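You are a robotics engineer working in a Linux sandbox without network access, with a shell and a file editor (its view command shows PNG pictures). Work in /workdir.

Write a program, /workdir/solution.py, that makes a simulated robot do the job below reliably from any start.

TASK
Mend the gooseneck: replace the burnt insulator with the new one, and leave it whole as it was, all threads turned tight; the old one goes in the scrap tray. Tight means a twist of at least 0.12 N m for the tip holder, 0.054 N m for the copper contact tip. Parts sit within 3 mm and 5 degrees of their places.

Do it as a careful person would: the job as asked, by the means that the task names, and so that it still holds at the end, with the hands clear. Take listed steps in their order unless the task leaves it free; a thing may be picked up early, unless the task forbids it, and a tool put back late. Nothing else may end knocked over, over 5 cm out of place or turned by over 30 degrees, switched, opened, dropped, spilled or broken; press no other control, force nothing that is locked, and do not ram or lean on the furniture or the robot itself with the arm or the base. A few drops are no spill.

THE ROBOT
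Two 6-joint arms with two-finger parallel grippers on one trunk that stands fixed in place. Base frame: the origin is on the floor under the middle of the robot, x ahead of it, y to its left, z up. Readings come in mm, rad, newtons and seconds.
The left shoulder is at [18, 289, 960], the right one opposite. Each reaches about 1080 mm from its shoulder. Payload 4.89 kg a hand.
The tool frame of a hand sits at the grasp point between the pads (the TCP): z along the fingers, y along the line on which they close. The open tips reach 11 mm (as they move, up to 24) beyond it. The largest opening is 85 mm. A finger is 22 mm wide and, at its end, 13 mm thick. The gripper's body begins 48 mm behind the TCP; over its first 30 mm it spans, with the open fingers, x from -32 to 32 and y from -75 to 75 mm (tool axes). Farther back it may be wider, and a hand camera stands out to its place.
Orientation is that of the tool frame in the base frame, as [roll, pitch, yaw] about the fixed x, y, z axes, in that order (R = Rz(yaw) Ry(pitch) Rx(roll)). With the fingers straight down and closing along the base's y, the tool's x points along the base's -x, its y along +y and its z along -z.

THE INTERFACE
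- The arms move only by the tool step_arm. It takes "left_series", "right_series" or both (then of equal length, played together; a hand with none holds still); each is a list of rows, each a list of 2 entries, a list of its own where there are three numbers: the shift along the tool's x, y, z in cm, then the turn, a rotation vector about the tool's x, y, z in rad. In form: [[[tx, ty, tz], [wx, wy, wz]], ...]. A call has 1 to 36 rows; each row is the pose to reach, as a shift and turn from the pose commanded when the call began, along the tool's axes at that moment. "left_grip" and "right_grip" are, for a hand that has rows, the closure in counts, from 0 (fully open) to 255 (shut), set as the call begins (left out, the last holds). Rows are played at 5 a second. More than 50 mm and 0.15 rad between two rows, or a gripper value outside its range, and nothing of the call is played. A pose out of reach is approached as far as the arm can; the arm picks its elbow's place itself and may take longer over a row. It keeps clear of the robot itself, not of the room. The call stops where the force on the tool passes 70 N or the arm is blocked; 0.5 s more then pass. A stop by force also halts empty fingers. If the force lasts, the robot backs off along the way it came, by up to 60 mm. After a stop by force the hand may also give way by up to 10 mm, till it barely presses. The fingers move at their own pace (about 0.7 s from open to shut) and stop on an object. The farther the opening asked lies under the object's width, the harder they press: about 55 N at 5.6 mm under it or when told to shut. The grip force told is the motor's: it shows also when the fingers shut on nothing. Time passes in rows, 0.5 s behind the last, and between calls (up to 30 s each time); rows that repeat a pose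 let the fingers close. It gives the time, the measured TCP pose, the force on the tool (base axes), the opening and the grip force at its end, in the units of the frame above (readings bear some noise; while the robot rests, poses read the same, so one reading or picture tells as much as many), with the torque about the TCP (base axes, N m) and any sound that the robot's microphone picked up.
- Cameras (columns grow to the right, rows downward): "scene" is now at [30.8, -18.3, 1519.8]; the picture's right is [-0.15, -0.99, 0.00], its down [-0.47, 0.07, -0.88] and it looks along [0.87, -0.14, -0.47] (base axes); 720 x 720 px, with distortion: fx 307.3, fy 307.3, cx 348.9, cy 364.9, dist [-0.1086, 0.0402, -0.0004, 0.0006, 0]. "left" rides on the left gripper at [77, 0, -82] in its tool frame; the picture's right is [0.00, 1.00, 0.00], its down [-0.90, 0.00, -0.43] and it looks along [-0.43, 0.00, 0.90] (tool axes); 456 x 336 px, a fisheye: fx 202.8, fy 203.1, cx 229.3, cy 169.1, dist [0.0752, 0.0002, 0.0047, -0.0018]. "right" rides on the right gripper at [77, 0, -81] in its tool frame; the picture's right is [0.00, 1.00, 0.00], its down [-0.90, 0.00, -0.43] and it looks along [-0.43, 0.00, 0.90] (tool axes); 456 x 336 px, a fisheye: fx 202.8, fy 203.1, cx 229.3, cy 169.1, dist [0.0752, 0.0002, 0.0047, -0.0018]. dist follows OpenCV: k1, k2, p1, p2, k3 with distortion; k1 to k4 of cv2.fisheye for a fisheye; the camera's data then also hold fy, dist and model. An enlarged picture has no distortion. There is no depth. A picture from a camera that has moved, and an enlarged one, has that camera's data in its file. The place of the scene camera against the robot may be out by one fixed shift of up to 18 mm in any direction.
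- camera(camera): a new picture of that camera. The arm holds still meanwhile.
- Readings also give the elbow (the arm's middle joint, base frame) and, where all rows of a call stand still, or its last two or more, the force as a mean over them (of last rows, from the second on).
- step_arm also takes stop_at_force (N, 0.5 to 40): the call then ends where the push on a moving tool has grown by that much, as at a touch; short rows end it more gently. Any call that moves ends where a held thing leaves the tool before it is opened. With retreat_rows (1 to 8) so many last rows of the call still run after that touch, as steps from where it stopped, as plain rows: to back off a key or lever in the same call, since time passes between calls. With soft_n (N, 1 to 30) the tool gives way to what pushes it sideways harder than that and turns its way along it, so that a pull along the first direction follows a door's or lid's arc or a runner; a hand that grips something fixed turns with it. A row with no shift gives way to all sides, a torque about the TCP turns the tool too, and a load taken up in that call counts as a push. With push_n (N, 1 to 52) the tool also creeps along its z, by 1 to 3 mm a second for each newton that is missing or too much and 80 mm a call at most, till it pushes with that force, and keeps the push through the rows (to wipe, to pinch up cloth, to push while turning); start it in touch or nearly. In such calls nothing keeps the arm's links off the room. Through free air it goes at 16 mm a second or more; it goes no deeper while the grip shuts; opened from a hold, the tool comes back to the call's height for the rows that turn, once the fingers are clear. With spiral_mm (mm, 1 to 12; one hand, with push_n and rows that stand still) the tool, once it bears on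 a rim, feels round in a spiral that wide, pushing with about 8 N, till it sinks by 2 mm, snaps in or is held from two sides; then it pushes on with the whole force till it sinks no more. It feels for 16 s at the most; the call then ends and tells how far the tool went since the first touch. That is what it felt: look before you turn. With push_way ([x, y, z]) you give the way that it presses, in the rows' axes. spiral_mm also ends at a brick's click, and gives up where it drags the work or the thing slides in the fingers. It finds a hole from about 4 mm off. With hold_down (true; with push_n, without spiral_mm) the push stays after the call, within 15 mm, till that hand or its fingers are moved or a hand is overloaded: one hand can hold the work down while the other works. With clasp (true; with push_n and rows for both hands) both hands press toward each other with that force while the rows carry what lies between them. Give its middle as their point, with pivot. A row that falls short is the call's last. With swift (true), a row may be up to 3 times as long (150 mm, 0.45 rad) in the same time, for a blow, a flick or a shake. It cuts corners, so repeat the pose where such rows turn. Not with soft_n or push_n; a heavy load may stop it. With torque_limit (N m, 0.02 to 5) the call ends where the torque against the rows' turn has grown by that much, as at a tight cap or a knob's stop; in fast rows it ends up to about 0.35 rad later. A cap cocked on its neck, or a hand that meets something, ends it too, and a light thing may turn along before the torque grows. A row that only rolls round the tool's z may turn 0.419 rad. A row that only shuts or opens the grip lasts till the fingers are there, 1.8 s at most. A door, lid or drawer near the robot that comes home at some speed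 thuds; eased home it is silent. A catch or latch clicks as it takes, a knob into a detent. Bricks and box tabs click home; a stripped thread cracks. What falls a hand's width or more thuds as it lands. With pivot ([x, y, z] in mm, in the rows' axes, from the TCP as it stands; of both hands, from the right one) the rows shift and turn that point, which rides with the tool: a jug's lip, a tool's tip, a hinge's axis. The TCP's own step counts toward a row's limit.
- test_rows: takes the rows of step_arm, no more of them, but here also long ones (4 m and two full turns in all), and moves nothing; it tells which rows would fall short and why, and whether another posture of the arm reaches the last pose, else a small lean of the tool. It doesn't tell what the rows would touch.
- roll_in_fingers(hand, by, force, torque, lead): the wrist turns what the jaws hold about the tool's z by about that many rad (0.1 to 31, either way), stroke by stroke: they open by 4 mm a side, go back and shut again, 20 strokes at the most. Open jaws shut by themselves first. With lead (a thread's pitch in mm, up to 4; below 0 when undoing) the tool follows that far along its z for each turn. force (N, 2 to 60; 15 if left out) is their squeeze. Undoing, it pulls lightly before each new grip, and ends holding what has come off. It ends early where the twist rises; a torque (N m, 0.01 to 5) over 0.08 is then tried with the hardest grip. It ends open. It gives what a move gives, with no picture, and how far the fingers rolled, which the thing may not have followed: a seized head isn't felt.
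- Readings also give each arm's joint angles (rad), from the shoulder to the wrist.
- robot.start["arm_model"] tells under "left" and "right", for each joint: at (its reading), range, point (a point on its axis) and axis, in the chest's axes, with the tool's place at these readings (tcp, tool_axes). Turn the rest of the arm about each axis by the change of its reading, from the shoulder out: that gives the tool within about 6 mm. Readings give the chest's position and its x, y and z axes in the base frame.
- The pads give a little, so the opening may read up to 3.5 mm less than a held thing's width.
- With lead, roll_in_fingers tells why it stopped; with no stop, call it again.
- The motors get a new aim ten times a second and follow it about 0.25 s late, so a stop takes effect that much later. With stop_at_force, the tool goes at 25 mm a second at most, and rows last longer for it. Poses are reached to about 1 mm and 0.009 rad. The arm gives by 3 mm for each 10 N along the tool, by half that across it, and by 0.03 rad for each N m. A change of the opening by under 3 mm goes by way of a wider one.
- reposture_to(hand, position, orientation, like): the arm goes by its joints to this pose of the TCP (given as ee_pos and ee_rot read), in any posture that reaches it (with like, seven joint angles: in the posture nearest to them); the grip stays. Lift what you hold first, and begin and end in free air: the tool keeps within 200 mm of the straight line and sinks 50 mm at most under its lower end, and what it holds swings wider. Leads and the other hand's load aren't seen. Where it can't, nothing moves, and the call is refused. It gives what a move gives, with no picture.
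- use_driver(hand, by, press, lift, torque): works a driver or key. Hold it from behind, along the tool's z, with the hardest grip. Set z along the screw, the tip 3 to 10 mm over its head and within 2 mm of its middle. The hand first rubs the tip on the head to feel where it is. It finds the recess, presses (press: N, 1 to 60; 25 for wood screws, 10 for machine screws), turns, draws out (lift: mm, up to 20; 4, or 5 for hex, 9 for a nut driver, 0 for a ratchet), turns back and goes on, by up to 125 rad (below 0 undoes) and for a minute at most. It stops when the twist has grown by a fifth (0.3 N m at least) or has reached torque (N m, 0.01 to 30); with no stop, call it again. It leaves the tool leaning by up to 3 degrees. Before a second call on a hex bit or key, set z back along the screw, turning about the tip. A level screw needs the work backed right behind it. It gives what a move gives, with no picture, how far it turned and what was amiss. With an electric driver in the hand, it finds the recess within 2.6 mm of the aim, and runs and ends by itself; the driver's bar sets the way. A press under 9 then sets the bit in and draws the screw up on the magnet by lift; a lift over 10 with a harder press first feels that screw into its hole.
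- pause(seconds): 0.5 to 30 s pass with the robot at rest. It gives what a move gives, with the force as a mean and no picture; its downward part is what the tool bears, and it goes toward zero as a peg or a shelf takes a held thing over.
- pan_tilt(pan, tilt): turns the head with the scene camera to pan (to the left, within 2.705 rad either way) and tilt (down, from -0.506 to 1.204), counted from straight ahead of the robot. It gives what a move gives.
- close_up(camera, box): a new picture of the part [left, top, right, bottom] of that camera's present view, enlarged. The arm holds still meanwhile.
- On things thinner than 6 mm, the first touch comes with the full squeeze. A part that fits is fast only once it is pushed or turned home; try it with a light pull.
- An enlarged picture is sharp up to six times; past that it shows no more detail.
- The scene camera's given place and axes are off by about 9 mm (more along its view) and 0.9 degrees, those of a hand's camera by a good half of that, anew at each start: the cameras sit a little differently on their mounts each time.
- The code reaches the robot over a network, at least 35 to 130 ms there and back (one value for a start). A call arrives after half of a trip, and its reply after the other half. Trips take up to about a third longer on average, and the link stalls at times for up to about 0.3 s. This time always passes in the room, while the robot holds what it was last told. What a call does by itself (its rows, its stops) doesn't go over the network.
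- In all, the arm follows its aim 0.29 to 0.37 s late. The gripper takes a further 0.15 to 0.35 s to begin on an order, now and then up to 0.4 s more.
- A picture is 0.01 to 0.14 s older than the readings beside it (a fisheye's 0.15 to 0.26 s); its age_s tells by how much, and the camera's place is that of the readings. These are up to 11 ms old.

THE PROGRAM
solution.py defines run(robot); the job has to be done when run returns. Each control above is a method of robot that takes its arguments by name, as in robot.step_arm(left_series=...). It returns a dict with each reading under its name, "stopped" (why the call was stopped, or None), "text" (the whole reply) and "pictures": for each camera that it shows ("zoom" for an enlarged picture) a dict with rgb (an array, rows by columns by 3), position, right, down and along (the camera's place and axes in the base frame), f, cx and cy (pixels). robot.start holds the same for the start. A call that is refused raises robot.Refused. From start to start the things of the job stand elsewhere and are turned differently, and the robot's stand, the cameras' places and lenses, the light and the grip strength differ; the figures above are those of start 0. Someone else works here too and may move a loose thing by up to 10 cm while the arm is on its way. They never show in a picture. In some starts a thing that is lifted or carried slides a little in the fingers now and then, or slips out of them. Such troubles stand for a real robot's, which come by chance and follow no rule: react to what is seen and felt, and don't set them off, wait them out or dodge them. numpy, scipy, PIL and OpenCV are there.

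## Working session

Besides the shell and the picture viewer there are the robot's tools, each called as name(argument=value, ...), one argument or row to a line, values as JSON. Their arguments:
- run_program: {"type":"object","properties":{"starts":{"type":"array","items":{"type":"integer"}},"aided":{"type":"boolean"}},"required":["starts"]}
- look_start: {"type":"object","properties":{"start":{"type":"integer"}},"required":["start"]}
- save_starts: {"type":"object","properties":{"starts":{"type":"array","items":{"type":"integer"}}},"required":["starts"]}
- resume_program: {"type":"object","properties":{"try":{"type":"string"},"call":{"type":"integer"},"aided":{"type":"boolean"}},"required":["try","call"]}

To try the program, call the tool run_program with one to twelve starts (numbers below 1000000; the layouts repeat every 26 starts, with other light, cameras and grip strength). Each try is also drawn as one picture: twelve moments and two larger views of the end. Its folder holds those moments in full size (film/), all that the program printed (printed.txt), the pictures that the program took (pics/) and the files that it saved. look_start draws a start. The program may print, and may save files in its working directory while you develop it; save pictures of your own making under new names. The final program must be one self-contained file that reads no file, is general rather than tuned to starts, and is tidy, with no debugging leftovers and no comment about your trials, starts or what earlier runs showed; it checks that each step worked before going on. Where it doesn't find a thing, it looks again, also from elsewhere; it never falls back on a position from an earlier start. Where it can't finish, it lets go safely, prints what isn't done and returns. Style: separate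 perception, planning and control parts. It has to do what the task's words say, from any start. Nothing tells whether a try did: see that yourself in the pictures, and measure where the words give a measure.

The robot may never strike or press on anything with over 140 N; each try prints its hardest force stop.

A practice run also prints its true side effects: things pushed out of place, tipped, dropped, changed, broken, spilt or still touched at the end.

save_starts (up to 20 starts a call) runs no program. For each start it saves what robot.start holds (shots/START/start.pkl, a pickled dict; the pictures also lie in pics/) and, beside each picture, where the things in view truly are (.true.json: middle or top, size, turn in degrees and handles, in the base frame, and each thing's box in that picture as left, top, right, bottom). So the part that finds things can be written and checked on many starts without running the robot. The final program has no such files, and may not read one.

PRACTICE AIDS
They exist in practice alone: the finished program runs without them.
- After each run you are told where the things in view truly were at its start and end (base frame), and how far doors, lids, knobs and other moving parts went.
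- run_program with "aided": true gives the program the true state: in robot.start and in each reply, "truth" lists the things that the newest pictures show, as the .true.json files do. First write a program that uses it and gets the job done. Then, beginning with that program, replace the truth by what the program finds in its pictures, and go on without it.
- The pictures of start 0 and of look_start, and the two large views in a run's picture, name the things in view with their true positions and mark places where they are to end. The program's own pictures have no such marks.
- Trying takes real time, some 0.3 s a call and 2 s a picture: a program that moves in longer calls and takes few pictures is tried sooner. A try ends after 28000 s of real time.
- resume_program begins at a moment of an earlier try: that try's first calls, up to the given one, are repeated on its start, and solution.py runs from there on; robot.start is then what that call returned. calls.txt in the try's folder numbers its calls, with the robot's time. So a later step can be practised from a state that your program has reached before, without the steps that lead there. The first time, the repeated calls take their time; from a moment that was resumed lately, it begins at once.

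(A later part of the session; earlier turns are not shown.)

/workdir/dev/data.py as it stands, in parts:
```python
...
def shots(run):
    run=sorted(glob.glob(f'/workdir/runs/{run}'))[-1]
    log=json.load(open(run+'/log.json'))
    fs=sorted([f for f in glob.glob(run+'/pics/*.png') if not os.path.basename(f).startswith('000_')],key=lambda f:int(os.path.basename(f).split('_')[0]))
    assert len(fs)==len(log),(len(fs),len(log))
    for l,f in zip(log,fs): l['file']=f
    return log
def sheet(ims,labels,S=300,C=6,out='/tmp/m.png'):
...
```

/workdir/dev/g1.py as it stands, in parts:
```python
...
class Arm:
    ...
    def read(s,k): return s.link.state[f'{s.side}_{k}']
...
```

```bash
cd /workdir; ls; ls dev; wc -l dev/*.py; cat dev/g1.py
```

```text
dev
pics
runs
shots
solution.py
start0
data.py
e1.py
e2.py
e3.py
e4.py
e5.py
e6.py
e7.py
g1.py
mont.py
xlib.py
   21 dev/data.py
   27 dev/e1.py
   24 dev/e2.py
   15 dev/e3.py
   17 dev/e4.py
   16 dev/e5.py
   42 dev/e6.py
   55 dev/e7.py
  182 dev/g1.py
   13 dev/mont.py
  128 dev/xlib.py
  540 total
import math, json
import numpy as np, cv2
from scipy.spatial.transform import Rotation
np.set_printoptions(precision=1, suppress=True, linewidth=150)
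UP=np.array([0,0,1.])
class Trouble(Exception): pass
def attitude(yaw,lean=0.0):
    return Rotation.from_euler('yz',[-lean,yaw]).as_matrix()@np.diag([-1.,1,-1])
def at(xy,z): return np.array([xy[0],xy[1],z],float)
class Link:
    def __init__(s,robot):
        s.robot=robot; s.state=robot.start; s.truth={}; s.log=[]; s.n=0; s.note(robot.start)
    def note(s,r):
        for t in r.get('truth',[]) or []: s.truth[t['name']]=t
    def call(s,name,**kw):
        r=getattr(s.robot,name)(**kw); s.n+=1
        if 'right_ee_pos' in r: s.state=r
        s.note(r)
        for l in r['text'].split('\n'):
            if l.startswith('heard'): print('   t',s.state['t'],l)
        return r
class Arm:
    def __init__(s,link,side):
        s.link=link; s.side=side; s.yaw=0.0; s.lean=0.0; s.resync()
    def read(s,k): return s.link.state[f'{s.side}_{k}']
    @property
    def position(s): return np.array(s.read('ee_pos'),float)
    @property
    def rotation(s): return Rotation.from_euler('xyz',s.read('ee_rot')).as_matrix()
    def resync(s):
        s.aim=s.position; s.aim_R=R=s.rotation
        yaw=math.atan2(-R[0,1],R[1,1]); s.yaw+=(yaw-s.yaw+math.pi)%(2*math.pi)-math.pi
    def play(s,rows,**o):
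        if 'grip' in o: o[s.side+'_grip']=int(np.clip(round((85.2-o.pop('grip'))*3),0,255))
        return s.link.call('step_arm',**{s.side+'_series':[[[float(v)/10 for v in d],[float(v) for v in w]] for d,w in rows]},**o)
    def move(s,p,yaw=None,lean=None,pace=40,ease=True,**o):
        p=np.array(p,float); yaw=s.yaw if yaw is None else yaw; lean=s.lean if lean is None else lean
        while True:
            d=p-s.aim; L=max(np.linalg.norm(d),1e-6); A=math.hypot(yaw-s.yaw,lean-s.lean)
            big=min(pace/L,0.13/max(A,1e-6),1); f=[1.0]; sm=min(big,3/L) if ease else big
            while f[-1]-sm>1e-6: f.append(f[-1]-sm); sm=min(big,sm*2.2)
            f=f[::-1]; part=len(f)>22 and A>2.8 or len(f)>36; f=f[:22 if A>2.8 else 36]
            Rs=[attitude(s.yaw+k*(yaw-s.yaw),s.lean+k*(lean-s.lean)) for k in f]
            r=s.play([(s.aim_R.T@d*k,Rotation.from_matrix(s.aim_R.T@R).as_rotvec()) for k,R in zip(f,Rs)],**o); o.pop('grip',None)
            s.aim=s.aim+d*f[-1]; s.aim_R=Rs[-1]; s.yaw+=f[-1]*(yaw-s.yaw); s.lean+=f[-1]*(lean-s.lean)
            if r['stopped'] or 'soft_n' in o:
                s.resync()
                if r['stopped'] and 'as much as was asked' not in r['stopped']: raise Trouble(r['stopped'])
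                if r['stopped']: return True
            if not part: return False
    def settle(s,p,tol=0.6):
        for k in range(4):
            e=s.position-p
            if abs(e[:2]).max()<tol and abs(e[2])<0.9: break
            s.move(s.aim-e*(1 if k==0 else 0.7),ease=False)
    def width(s,w): s.play([((0,0,0),(0,0,0))],grip=w)
    def roll(s,a,pitch=0,rate=0.41,wait=0,**o):
        n=int(math.ceil(abs(a)/rate)); dz=pitch*a/2/math.pi
        r=s.play([((0,0,0),(0,0,0))]*wait+[((0,0,dz*k/n),(0,0,a*k/n)) for k in range(1,n+1)],**o)
        if r['stopped']:
            q=s.read('joint angles'); s.yaw=q[0]-q[6]; s.resync()
        else:
            s.aim=s.aim+s.aim_R[:,2]*dz; s.aim_R=s.aim_R@Rotation.from_rotvec([0,0,a]).as_matrix(); s.yaw-=a
            if 'push_n' in o: s.aim=s.position
        return r
    def press(s,force,spiral=3):
        r=s.play([((0,0,0),(0,0,0))]*3,push_n=force,spiral_mm=spiral,push_way=[float(v) for v in s.aim_R.T@-UP]); s.resync(); return r
    def torque(s,n=4):
        return np.mean([s.link.call('pause',seconds=0.5)[s.side+'_torque'][2] for _ in range(n)])
    def proj(s,P):
        R=s.rotation; c=s.position+R@np.array([77,0,-81.5]); M=R@np.array([[0,1,0],[-0.9028,0,-0.43],[-0.43,0,0.9028]]).T
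        v=M.T@(np.array(P,float)-c); r=math.hypot(v[0],v[1])+1e-9; th=math.atan2(r,v[2]); td=th*(1+0.075*th*th)
        return np.array([229+203*td*v[0]/r,169+203*td*v[1]/r])
    def shot(s,tag,P=None,half=40):
        if P is None: r=s.link.call('camera',camera=s.side)
        else:
            u=np.clip(s.proj(P),half,[456-half,336-half]); r=s.link.call('close_up',camera=s.side,box=[int(round(v)) for v in (u[0]-half,u[1]-half,u[0]+half,u[1]+half)])
        s.link.log.append(dict(tag=tag,side=s.side,t=s.link.state['t'],p=s.read('ee_pos'),rot=s.read('ee_rot'),opening=s.read('opening'),truth=r.get('truth')))
    def show(s,tag): print(f"{tag}: t={s.link.state['t']} p={s.position} yaw={s.yaw:.2f} F={s.read('force')} open={s.read('opening')} gf={s.read('gripper_force')}")
STROKE=5*math.pi/3
class Job:
    def __init__(s,robot):
        s.k=Link(robot); s.R=Arm(s.k,'right'); s.L=Arm(s.k,'left'); s.N=s.T('nozzle')[:2]; s.spots=[]
    def thing(s,name): return [t for k,t in s.k.truth.items() if name in k][0]
    def T(s,name): return np.array(s.thing(name)['centre'],float)
    def travel(s,A,p,yaw=0.0,lean=0.0,hi=965,**o):
        hi=max(hi,p[2])
        if A.aim[2]<hi-1: A.move(at(A.aim,hi),ease=False)
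        A.move(at(p,hi),yaw,lean,ease=hi==p[2],**o)
        if hi>p[2]: A.move(p)
    def inhand(s,A,name,tag):
        A.shot(f'hand {name} {tag}',A.position+A.rotation@[0,0,12],45 if name!='nozzle' else 70)
        t=s.thing(name); d=A.rotation.T@(np.array(t['centre'])-A.position)
        if tag=='0': s.ref=d; s.tilt=t['tilt']
        elif np.abs(d-s.ref).max()>1.3 or abs(t['tilt']-s.tilt)>1:
            print('SLIDE',name,tag,'t',s.k.state['t'],s.ref,'->',d,'tilt',s.tilt,t['tilt'],'open',A.read('opening'),'at',t['centre'])
            if np.abs(d-s.ref).max()>25:
                A.shot('dropped'); s.k.call('camera',camera='scene'); s.k.log.append(dict(tag='scene')); raise Trouble('dropped')
    def spot(s,clear):
        busy=[(s.T('new')[:2],60)]+s.spots
        C=[s.N+[dx,dy] for dx in(-110,-40,30) for dy in range(-380,100,20) if dx==-110 or dy<-310]
        C=[c for c in C if all(np.linalg.norm(c-b)>max(clear,r) for b,r in busy)]
        c=min(C,key=lambda c:np.linalg.norm(c-s.N-([0,-400] if clear>100 else 0))); s.spots.append((c,clear)); return c
    def put(s,A,name,P,z,w,hi=965,lean=0.0):
        s.travel(A,at(P,z+14),0,lean,hi); s.inhand(A,name,'put'); A.move(at(P,z-8),pace=2,ease=False,stop_at_force=3); 
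        A.width(w+14); A.move(A.aim+UP*(50 if lean==0 else 70)); A.shot('placed '+name,s.T(name),45 if lean==0 else 70); t=s.thing(name)
        if t['tilt']>2 or np.linalg.norm(t['centre'][:2]-P)>3: print('BAD PUT',t,P)
    def take(s,A,name,w,dz,hi=965,lean=0.0):
        for k in range(3):
            P=s.T(name); z=s.thing(name)['foot_top_z'][0]+dz
            s.travel(A,at(P,z+50+20*(lean>0)),0,lean,hi if k==0 else 830,grip=w+18); A.shot('wide '+name); A.shot('hover '+name,P,45 if lean==0 else 70); Q=s.T(name)
            if np.linalg.norm(P-Q)<2.5: break
            print('MOVED',name,P,Q,'t',s.k.state['t'],s.thing(name))
        p=at(Q,z)
        if A.move(p,pace=8,stop_at_force=6): A.show('hit on way to '+name)
        A.settle(p); A.width(w-7); 
        if abs(A.read('opening')-w)>1.2: A.show('odd grip '+name); print(s.thing(name))
        s.inhand(A,name,'0')
    def off(s,name,w,z,lift,hi=965):
        A=s.R; s.travel(A,at(s.N,hi),hi=hi,grip=w+12); A.shot('neck '+name,at(s.N,z-20),45); A.move(at(s.N,z),pace=15); A.settle(at(s.N,z)); A.width(w-7); s.inhand(A,name,'0')
        A.move(at(s.N,z+lift),pace=5,soft_n=2); s.inhand(A,name,'lifted')
    def fit(s,name,w,zrim,zseat,force=5,hi=965,lean=0.0,yaw=0.0):
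        A=s.R; p=at(s.N,zrim+4); s.travel(A,p,yaw,lean,hi); A.settle(p); s.inhand(A,name,'fit'); t0=s.k.state['t']
        r=A.press(force); print(f'fit {name}: dz={A.position[2]-zseat:.1f} dxy={A.position[:2]-s.N} dt={s.k.state["t"]-t0:.0f}',r['stopped'][28:70] if r['stopped'] else None, s.thing(name)['centre'],s.thing(name)['tilt'])
    def undo(s,name,w,z,yaw0,hi):
        A=s.R; s.travel(A,at(s.N,hi),0,0,hi,grip=w+12); A.shot('neck '+name,at(s.N,z-20),45); A.roll(-yaw0); A.move(at(s.N,z),pace=15)
        for k in range(8):
            if k: A.roll(STROKE,wait=4,grip=w+10)
            A.settle(at(s.N,z),0.7); A.width(w-7)
            if k==0:
                A.roll(-0.06,rate=0.03); print('break',name,round(A.torque(),3),A.read('opening')); A.roll(0.06-STROKE,1.25)
            else: A.roll(-STROKE,1.25)
            z+=1.25*STROKE/2/math.pi
            if k<3: continue
            if k==3: s.inhand(A,name,'0')
            z0=A.position[2]; p=A.aim.copy()
            if not A.move(p+UP*6,pace=1.5,ease=False,stop_at_force=5) and A.position[2]-z0>4: break
            A.move(p,ease=False)
        print('undone',name,k+1); A.move(A.aim+UP*6,pace=3); s.inhand(A,name,'lifted')
    def screw(s,name,w,limit):
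        A=s.R; z=A.position[2]; total=0
        for k in range(8):
            if k: A.roll(-STROKE,wait=4,grip=w+10); A.settle(at(s.N,z),0.7); A.width(w-7)
            y0=A.yaw
            r=A.roll(STROKE,0,rate=0.3,push_n=3,torque_limit=limit) if k==0 else A.roll(STROKE,1.25,rate=0.3,torque_limit=limit)
            total+=y0-A.yaw; z-=1.25*(y0-A.yaw)/2/math.pi
            if r['stopped']: break
        out=[round(A.torque(3),2)]
        for j in range(4): A.roll(0.06,rate=0.03); out.append(round(A.torque(3),2))
        print('screwed',name,'total',round(total,1),[float(v) for v in out],'open',A.read('opening'),s.thing(name)['centre'],s.thing(name)['yaw'],'t',s.k.state['t']); A.width(w+10)
    def run(s):
        R,L,N=s.R,s.L,s.N; LEAN=0.35
        R.move(at(N+[-150,-120],1100)); R.shot('survey'); R.shot('survey',at(N+[0,-100],760),110)
        C=N+[-60,-50]
        for yaw in(0,1.57,-1.57,-2.5,0):
            R.move(at(C,1005),yaw); R.shot('calib wide'); R.shot('calib',at(N,900),70)
        R.move(at(N+[-60,0],960),0,LEAN); R.shot('calib',at(N,900),90)
        R.move(at(N,1000),0,LEAN,grip=45); R.shot('neck nozzle',at(N,920),70); R.move(at(N,935),pace=15); R.settle(at(N,935)); R.width(20); s.inhand(R,'nozzle','0')
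        R.move(at(N,1030),pace=6,soft_n=3); s.inhand(R,'nozzle','lifted'); R.show('pulled')
        s.put(R,'nozzle',s.spot(115),935-132,27,1030,LEAN)
        s.undo('copper',12,954,-2.618+math.pi/3*0,990)
        B=s.T('block')[:2]; s.travel(R,at(B,830),hi=975); R.shot('block',at(B,752),60); t=s.thing('block'); B=s.T('block')[:2]-22*np.array([math.cos(math.radians(t['yaw'])),math.sin(math.radians(t['yaw']))])
        s.put(R,'copper',B,779,12,830)
        s.off('diffuser',20,932,30); s.put(R,'diffuser',s.spot(60),766,20)
        s.undo('holder',17,921.5,-2.094,965); s.put(R,'holder',s.spot(60),766,17)
        s.off('sleeve',20,905.7,30,945); s.put(R,'sleeve',s.spot(60),766,20,945)
        s.off('green',20,897.3,38,945); s.put(R,'green',s.spot(60),766,20,945)
        s.off('burnt',27,883.5,52,945); s.put(R,'burnt',np.array([N[0]-110,20.]) if N[1]<-100 else N+[-110,110],766,27,945)
        s.take(R,'new',27,25.5,945); s.fit('new',27,930,883.5,hi=945); R.width(40)
        s.take(R,'green',20,25.5,945); s.fit('green',20,930,897.5,hi=945); R.width(32)
        s.take(R,'sleeve',20,25.5,945); s.fit('sleeve',20,930,905.5,hi=945); R.width(32)
        s.take(R,'holder',17,25.5,945); s.fit('holder',17,930,927,3,945,yaw=2.7); s.screw('holder',17,0.2)
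        s.take(R,'diffuser',20,25.5); s.fit('diffuser',20,954,931.5); R.width(32)
        s.take(R,'copper',12,33); s.fit('copper',12,961,959,3,970,yaw=2.7); s.screw('copper',12,0.12)
        s.take(R,'nozzle',27,63,990,LEAN); s.fit('nozzle',27,1023,935,20,1030,LEAN); R.width(45); R.move(at(N,1010)); R.shot('done',at(N,900),70)
        R.move(at(N+[-200,-250],1100),0,0)
        s.take(L,'burnt',27,25.5,1000); P=s.T('tray'); s.travel(L,at(P,830),0,0.0,hi=830); L.shot('tray'); s.put(L,'burnt',s.T('tray')[:2],770,27,830); L.move(L.aim+[-100,0,200])
def run(robot):
    j=Job(robot)
    try: j.run()
    except Trouble as e: print('TROUBLE',e)
    finally: json.dump(j.k.log,open('log.json','w'))
```

```bash
cd /workdir; cat dev/data.py; cat dev/mont.py; ls runs; ls runs/013_start18 | head -30; ls runs/013_start18/pics | head -100
```

```text
import glob, json, os, re, numpy as np
from PIL import Image, ImageDraw
def load_pic(f):
    d=json.load(open(f[:-4]+'.json')); d['rgb']=np.array(Image.open(f).convert('RGB'))
    for k in('position','right','down','along'): d[k]=np.array(d[k],float)
    return d
def shots(run):
    run=sorted(glob.glob(f'/workdir/runs/{run}'))[-1]
    log=json.load(open(run+'/log.json'))
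    fs=sorted([f for f in glob.glob(run+'/pics/*.png') if not os.path.basename(f).startswith('000_')],key=lambda f:int(os.path.basename(f).split('_')[0]))
    assert len(fs)==len(log),(len(fs),len(log))
    for l,f in zip(log,fs): l['file']=f
    return log
def sheet(ims,labels,S=300,C=6,out='/tmp/m.png'):
    W=Image.new('RGB',(S*C,S*((len(ims)+C-1)//C)))
    for i,(im,l) in enumerate(zip(ims,labels)):
        if isinstance(im,str): im=Image.open(im).convert('RGB')
        elif isinstance(im,np.ndarray): im=Image.fromarray(im)
        k=S/max(im.size); im=im.resize((int(im.width*k),int(im.height*k)),Image.LANCZOS)
        ImageDraw.Draw(im).text((3,3),l,fill=(255,255,0)); W.paste(im,(i%C*S,i//C*S))
    W.save(out)
import sys, glob, os
from PIL import Image, ImageDraw
# usage: mont.py run size cols names...
run=sorted(glob.glob(f'/workdir/runs/{sys.argv[1]}*'))[-1] if sys.argv[1]!='last' else sorted(glob.glob('/workdir/runs/*'))[-1]
S=int(sys.argv[2]); C=int(sys.argv[3]); fs=[]
for n in sys.argv[4:]:
    fs+=sorted(glob.glob(f'{run}/pics/{n}*.png')) or sorted(glob.glob(f'{run}/{n}'))
W=Image.new('RGB',(S*C,S*((len(fs)+C-1)//C)))
for i,f in enumerate(fs):
    im=Image.open(f).convert('RGB'); k=S/max(im.size); im=im.resize((int(im.width*k),int(im.height*k)),Image.LANCZOS)
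    ImageDraw.Draw(im).text((3,3),os.path.basename(f)[:-4],fill=(255,255,0))
    W.paste(im,(i%C*S,i//C*S))
W.save('/tmp/m.png'); print(run,len(fs))
001_start0
004_start1
005_start1
006_start2
007_start1
008_start1
009_start1
010_start1
011_start1
012_start1
012_start2
012_start4
013_start0
013_start15
013_start16
013_start18
013_start2
013_start20
013_start21
013_start23
013_start3
013_start5
013_start7
013_start8
014_start1
014_start11
014_start12
014_start13
014_start14
014_start24
014_start9
calls.txt
film
film.png
log.json
pics
printed.txt
solution.py
000_left.json
000_left.png
000_right.json
000_right.png
000_scene.json
000_scene.png
002_right.json
002_right.png
003_zoom.json
003_zoom.png
005_right.json
005_right.png
007_zoom.json
007_zoom.png
009_right.json
009_right.png
010_zoom.json
010_zoom.png
014_right.json
014_right.png
015_zoom.json
015_zoom.png
017_right.json
017_right.png
018_zoom.json
018_zoom.png
021_right.json
021_right.png
022_zoom.json
022_zoom.png
024_zoom.json
024_zoom.png
026_zoom.json
026_zoom.png
030_zoom.json
030_zoom.png
033_zoom.json
033_zoom.png
037_zoom.json
037_zoom.png
042_zoom.json
042_zoom.png
045_zoom.json
045_zoom.png
077_zoom.json
077_zoom.png
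090_zoom.json
090_zoom.png
095_zoom.json
095_zoom.png
098_zoom.json
098_zoom.png
103_zoom.json
103_zoom.png
107_zoom.json
107_zoom.png
110_zoom.json
110_zoom.png
112_zoom.json
112_zoom.png
117_zoom.json
117_zoom.png
122_zoom.json
122_zoom.png
125_zoom.json
125_zoom.png
149_zoom.json
149_zoom.png
160_zoom.json
160_zoom.png
166_zoom.json
166_zoom.png
170_zoom.json
170_zoom.png
173_zoom.json
173_zoom.png
178_zoom.json
178_zoom.png
180_zoom.json
180_zoom.png
184_zoom.json
184_zoom.png
189_zoom.json
189_zoom.png
192_zoom.json
192_zoom.png
196_zoom.json
196_zoom.png
198_zoom.json
198_zoom.png
203_zoom.json
203_zoom.png
207_zoom.json
207_zoom.png
210_zoom.json
210_zoom.png
214_zoom.json
214_zoom.png
216_zoom.json
216_zoom.png
```

View /workdir/start0/pics/000_scene.png

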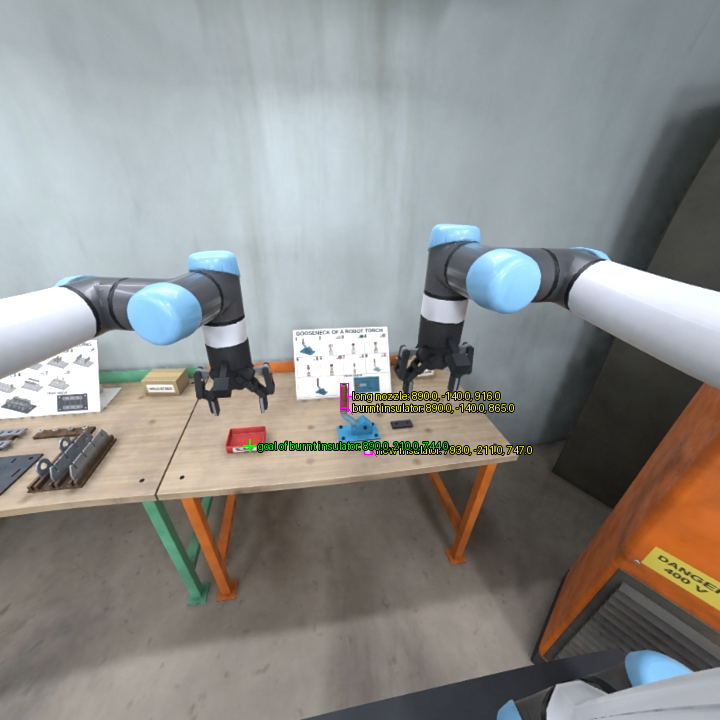

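```bash
cd /workdir/dev; python -c "
from data import *
L=shots('013_start18')
print([(i,l['tag']) for i,l in enumerate(L)])
sheet([l['file'] for l in L[:24]],[l['tag'] for l in L[:24]],330,6)
print(json.dumps(L[0]['truth'],indent=None))
print(open(L[0]['file'][:-4]+'.json').read())
print(open(L[1]['file'][:-4]+'.json').read())
"
```

```text
[(0, 'survey'), (1, 'survey'), (2, 'calib wide'), (3, 'calib'), (4, 'calib wide'), (5, 'calib'), (6, 'calib wide'), (7, 'calib'), (8, 'calib wide'), (9, 'calib'), (10, 'calib wide'), (11, 'calib'), (12, 'calib'), (13, 'neck nozzle'), (14, 'hand nozzle 0'), (15, 'hand nozzle lifted'), (16, 'hand nozzle put'), (17, 'placed nozzle'), (18, 'neck copper'), (19, 'hand copper 0'), (20, 'hand copper lifted'), (21, 'block'), (22, 'hand copper put'), (23, 'placed copper'), (24, 'neck diffuser'), (25, 'hand diffuser 0'), (26, 'hand diffuser lifted'), (27, 'hand diffuser put'), (28, 'placed diffuser'), (29, 'neck holder'), (30, 'hand holder 0'), (31, 'hand holder lifted'), (32, 'hand holder put'), (33, 'placed holder'), (34, 'neck sleeve'), (35, 'hand sleeve 0'), (36, 'hand sleeve lifted'), (37, 'hand sleeve put'), (38, 'placed sleeve'), (39, 'neck green'), (40, 'hand green 0'), (41, 'hand green lifted'), (42, 'hand green put'), (43, 'placed green'), (44, 'neck burnt'), (45, 'hand burnt 0'), (46, 'hand burnt lifted'), (47, 'hand burnt put'), (48, 'placed burnt'), (49, 'wide new'), (50, 'hover new'), (51, 'hand new 0'), (52, 'hand new fit'), (53, 'wide green'), (54, 'hover green'), (55, 'hand green 0'), (56, 'hand green fit'), (57, 'wide sleeve'), (58, 'hover sleeve'), (59, 'hand sleeve 0'), (60, 'hand sleeve fit'), (61, 'wide holder'), (62, 'hover holder'), (63, 'hand holder 0'), (64, 'hand holder fit'), (65, 'wide diffuser'), (66, 'hover diffuser'),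 (67, 'hand diffuser 0'), (68, 'hand diffuser fit'), (69, 'wide copper'), (70, 'hover copper'), (71, 'hand copper 0'), (72, 'hand copper fit'), (73, 'wide nozzle'), (74, 'hover nozzle'), (75, 'hand nozzle 0'), (76, 'hand nozzle fit'), (77, 'done'), (78, 'wide burnt'), (79, 'hover burnt'), (80, 'wide burnt'), (81, 'hover burnt'), (82, 'hand burnt 0'), (83, 'tray'), (84, 'hand burnt put'), (85, 'placed burnt')]
[{"name": "new insulator", "centre": [768.0, -332.0, 747.0], "size": [28.0, 27.0, 14.0], "yaw": -16.0, "tilt": 0, "foot_top_z": [740.0, 754.0]}, {"name": "long nozzle", "centre": [840.0, -190.0, 916.0], "size": [27.0, 26.0, 88.0], "yaw": -90.0, "tilt": 0, "foot_top_z": [872.0, 960.0]}, {"name": "burnt insulator", "centre": [840.0, -190.0, 865.0], "size": [28.0, 27.0, 14.0], "yaw": -90.0, "tilt": 0, "foot_top_z": [858.0, 872.0]}, {"name": "neck scrap", "top": [840.0, 160.0, 744.0], "size": [124.0, 94.0], "yaw": -90.0}, {"name": "tip block", "centre": [860.0, -420.0, 746.0], "size": [80.0, 36.0, 12.0], "yaw": -90.0, "tilt": 0, "foot_top_z": [740.0, 752.0]}]
{"position": [613.3, -309.4, 1181.4], "right": [0.0017, 1.0, -0.0016], "down": [0.9023, -0.0009, 0.4309], "along": [0.4309, -0.0022, -0.9023], "f": 202.8, "cx": 229.3, "cy": 169.1, "fy": 203.1, "dist": [0.0752, 0.0002, 0.0047, -0.0018], "model": "fisheye", "age_s": 0.214}
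{"position": [613.3, -309.5, 1181.3], "right": [0.0017, 1.0, -0.0015], "down": [0.9023, -0.0009, 0.431], "along": [0.431, -0.0021, -0.9023], "f": 349.0, "cx": 208.9, "cy": 203.6, "age_s": 0.231}
```

View /tmp/m.png

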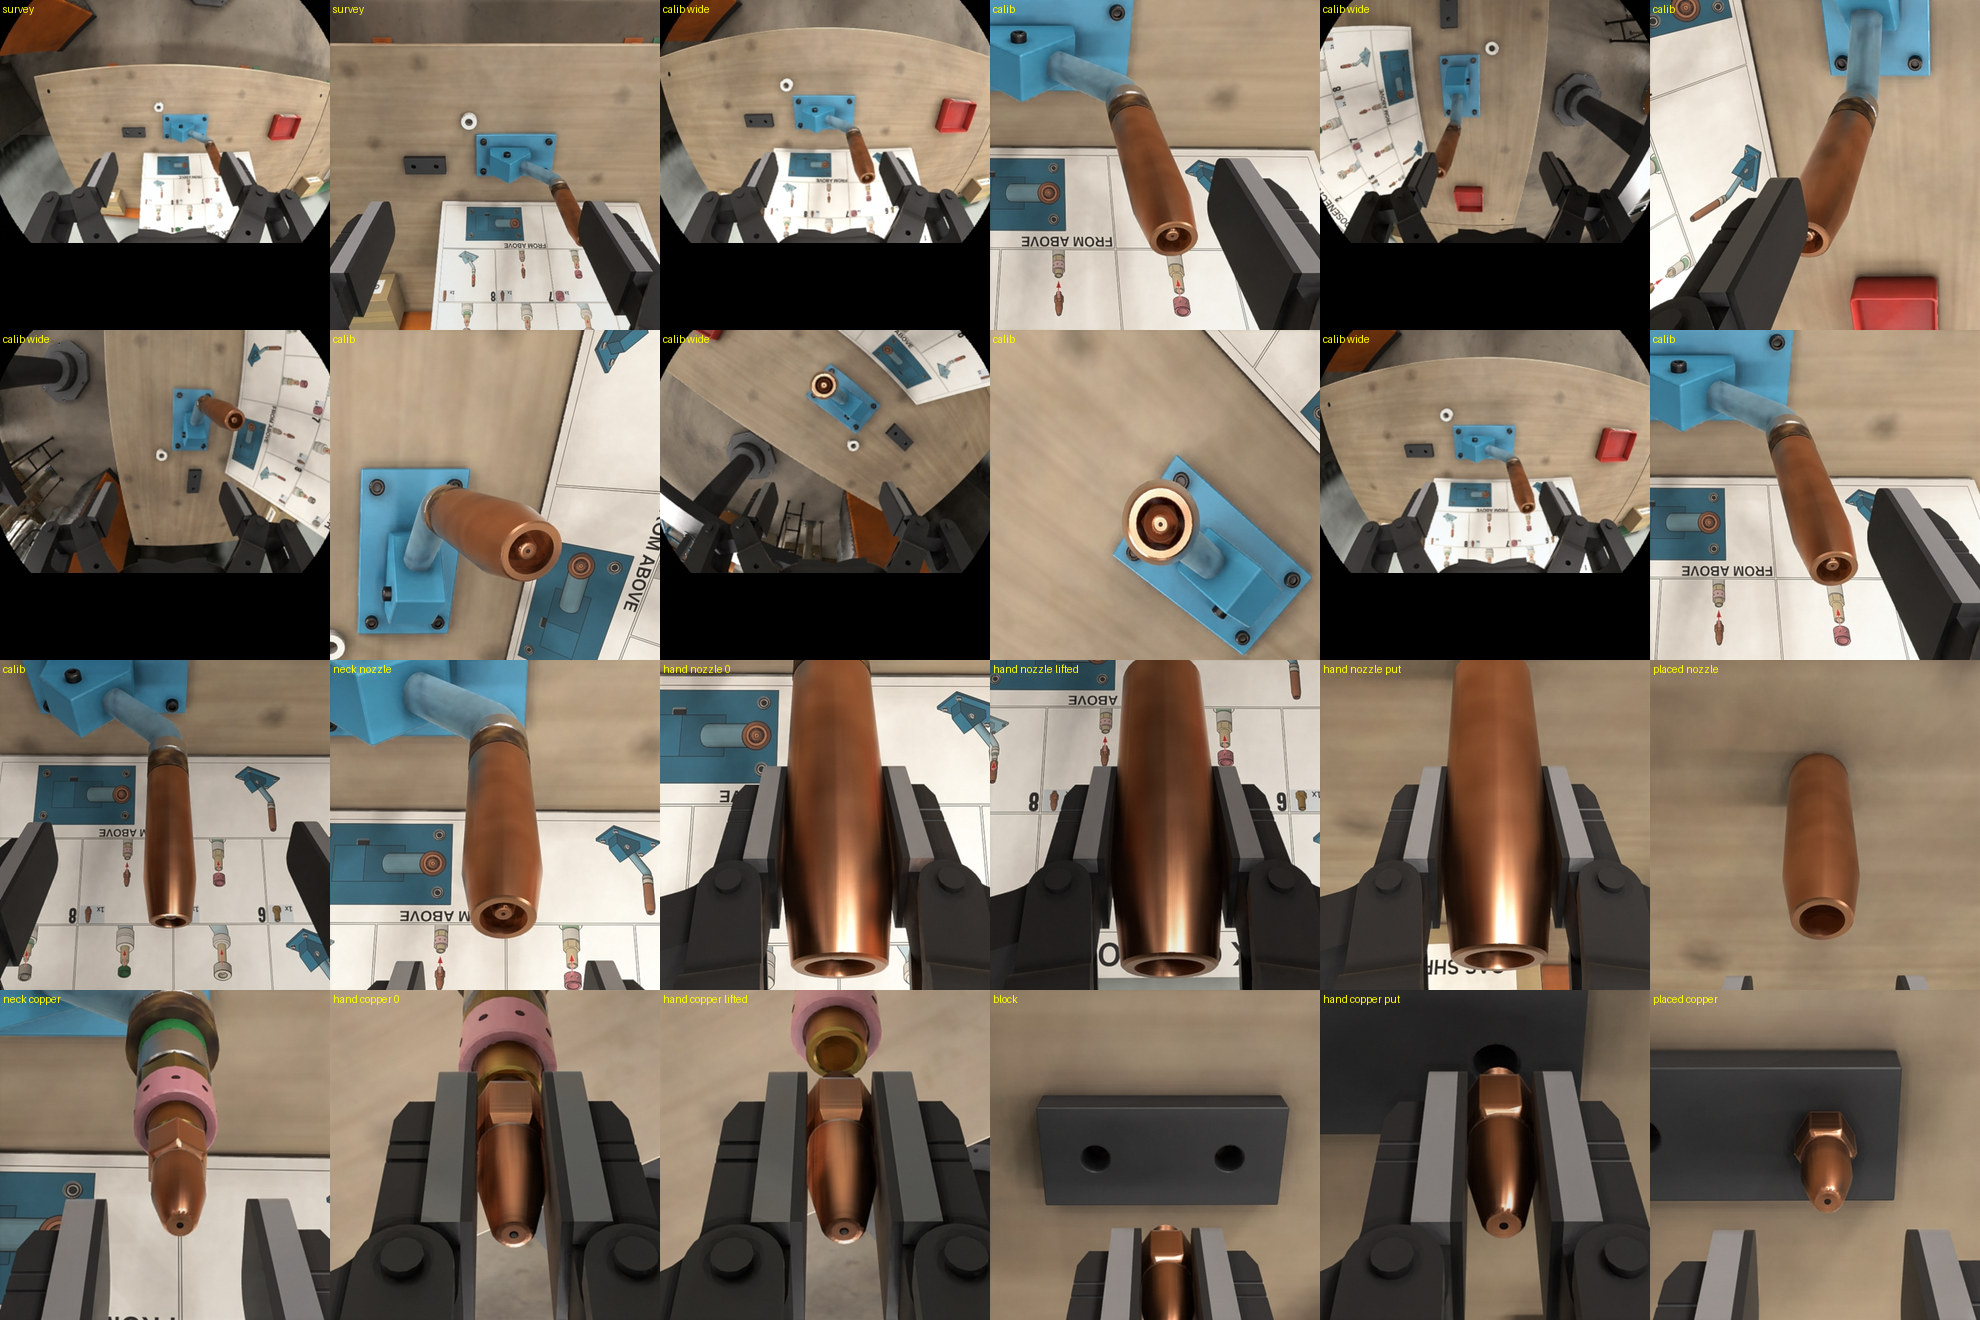

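```bash
cd /workdir/dev; python -c "
from data import *
L=shots('013_start18')
I=[24,25,26,28,29,30,31,33,34,35,36,38,39,40,41,43,44,45,46,48,49,50,51,52,54,56,58,60,62,64,66,68,70,72,74,76,77,78,83,85]
sheet([L[i]['file'] for i in I],[L[i]['tag'] for i in I],250,8)
L=shots('014_start1')
print([(i,l['tag']) for i,l in enumerate(L)])
sheet([l['file'] for l in L[:30]],[l['tag'] for l in L[:30]],330,6,'/tmp/m2.png')
"
```

```text
[(0, 'survey'), (1, 'survey'), (2, 'survey'), (3, 'survey'), (4, 'calib'), (5, 'calib'), (6, 'calib'), (7, 'calib'), (8, 'search nozzle'), (9, 'found nozzle'), (10, 'neck copper'), (11, 'hand copper 0'), (12, 'hand copper lifted'), (13, 'c'), (14, 'c'), (15, 'neck copper'), (16, 'hand copper 0'), (17, 'hand copper lifted'), (18, 'search copper'), (19, 'found copper'), (20, 'neck diffuser'), (21, 'hand diffuser 0'), (22, 'hand diffuser lifted'), (23, 'search diffuser'), (24, 'found diffuser'), (25, 'c'), (26, 'c'), (27, 'c'), (28, 'c'), (29, 'c'), (30, 'neck holder'), (31, 'hand holder 0'), (32, 'hand holder lifted'), (33, 'search holder'), (34, 'found holder'), (35, 'neck sleeve'), (36, 'hand sleeve 0'), (37, 'hand sleeve lifted'), (38, 'dropped'), (39, 'scene')]
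```

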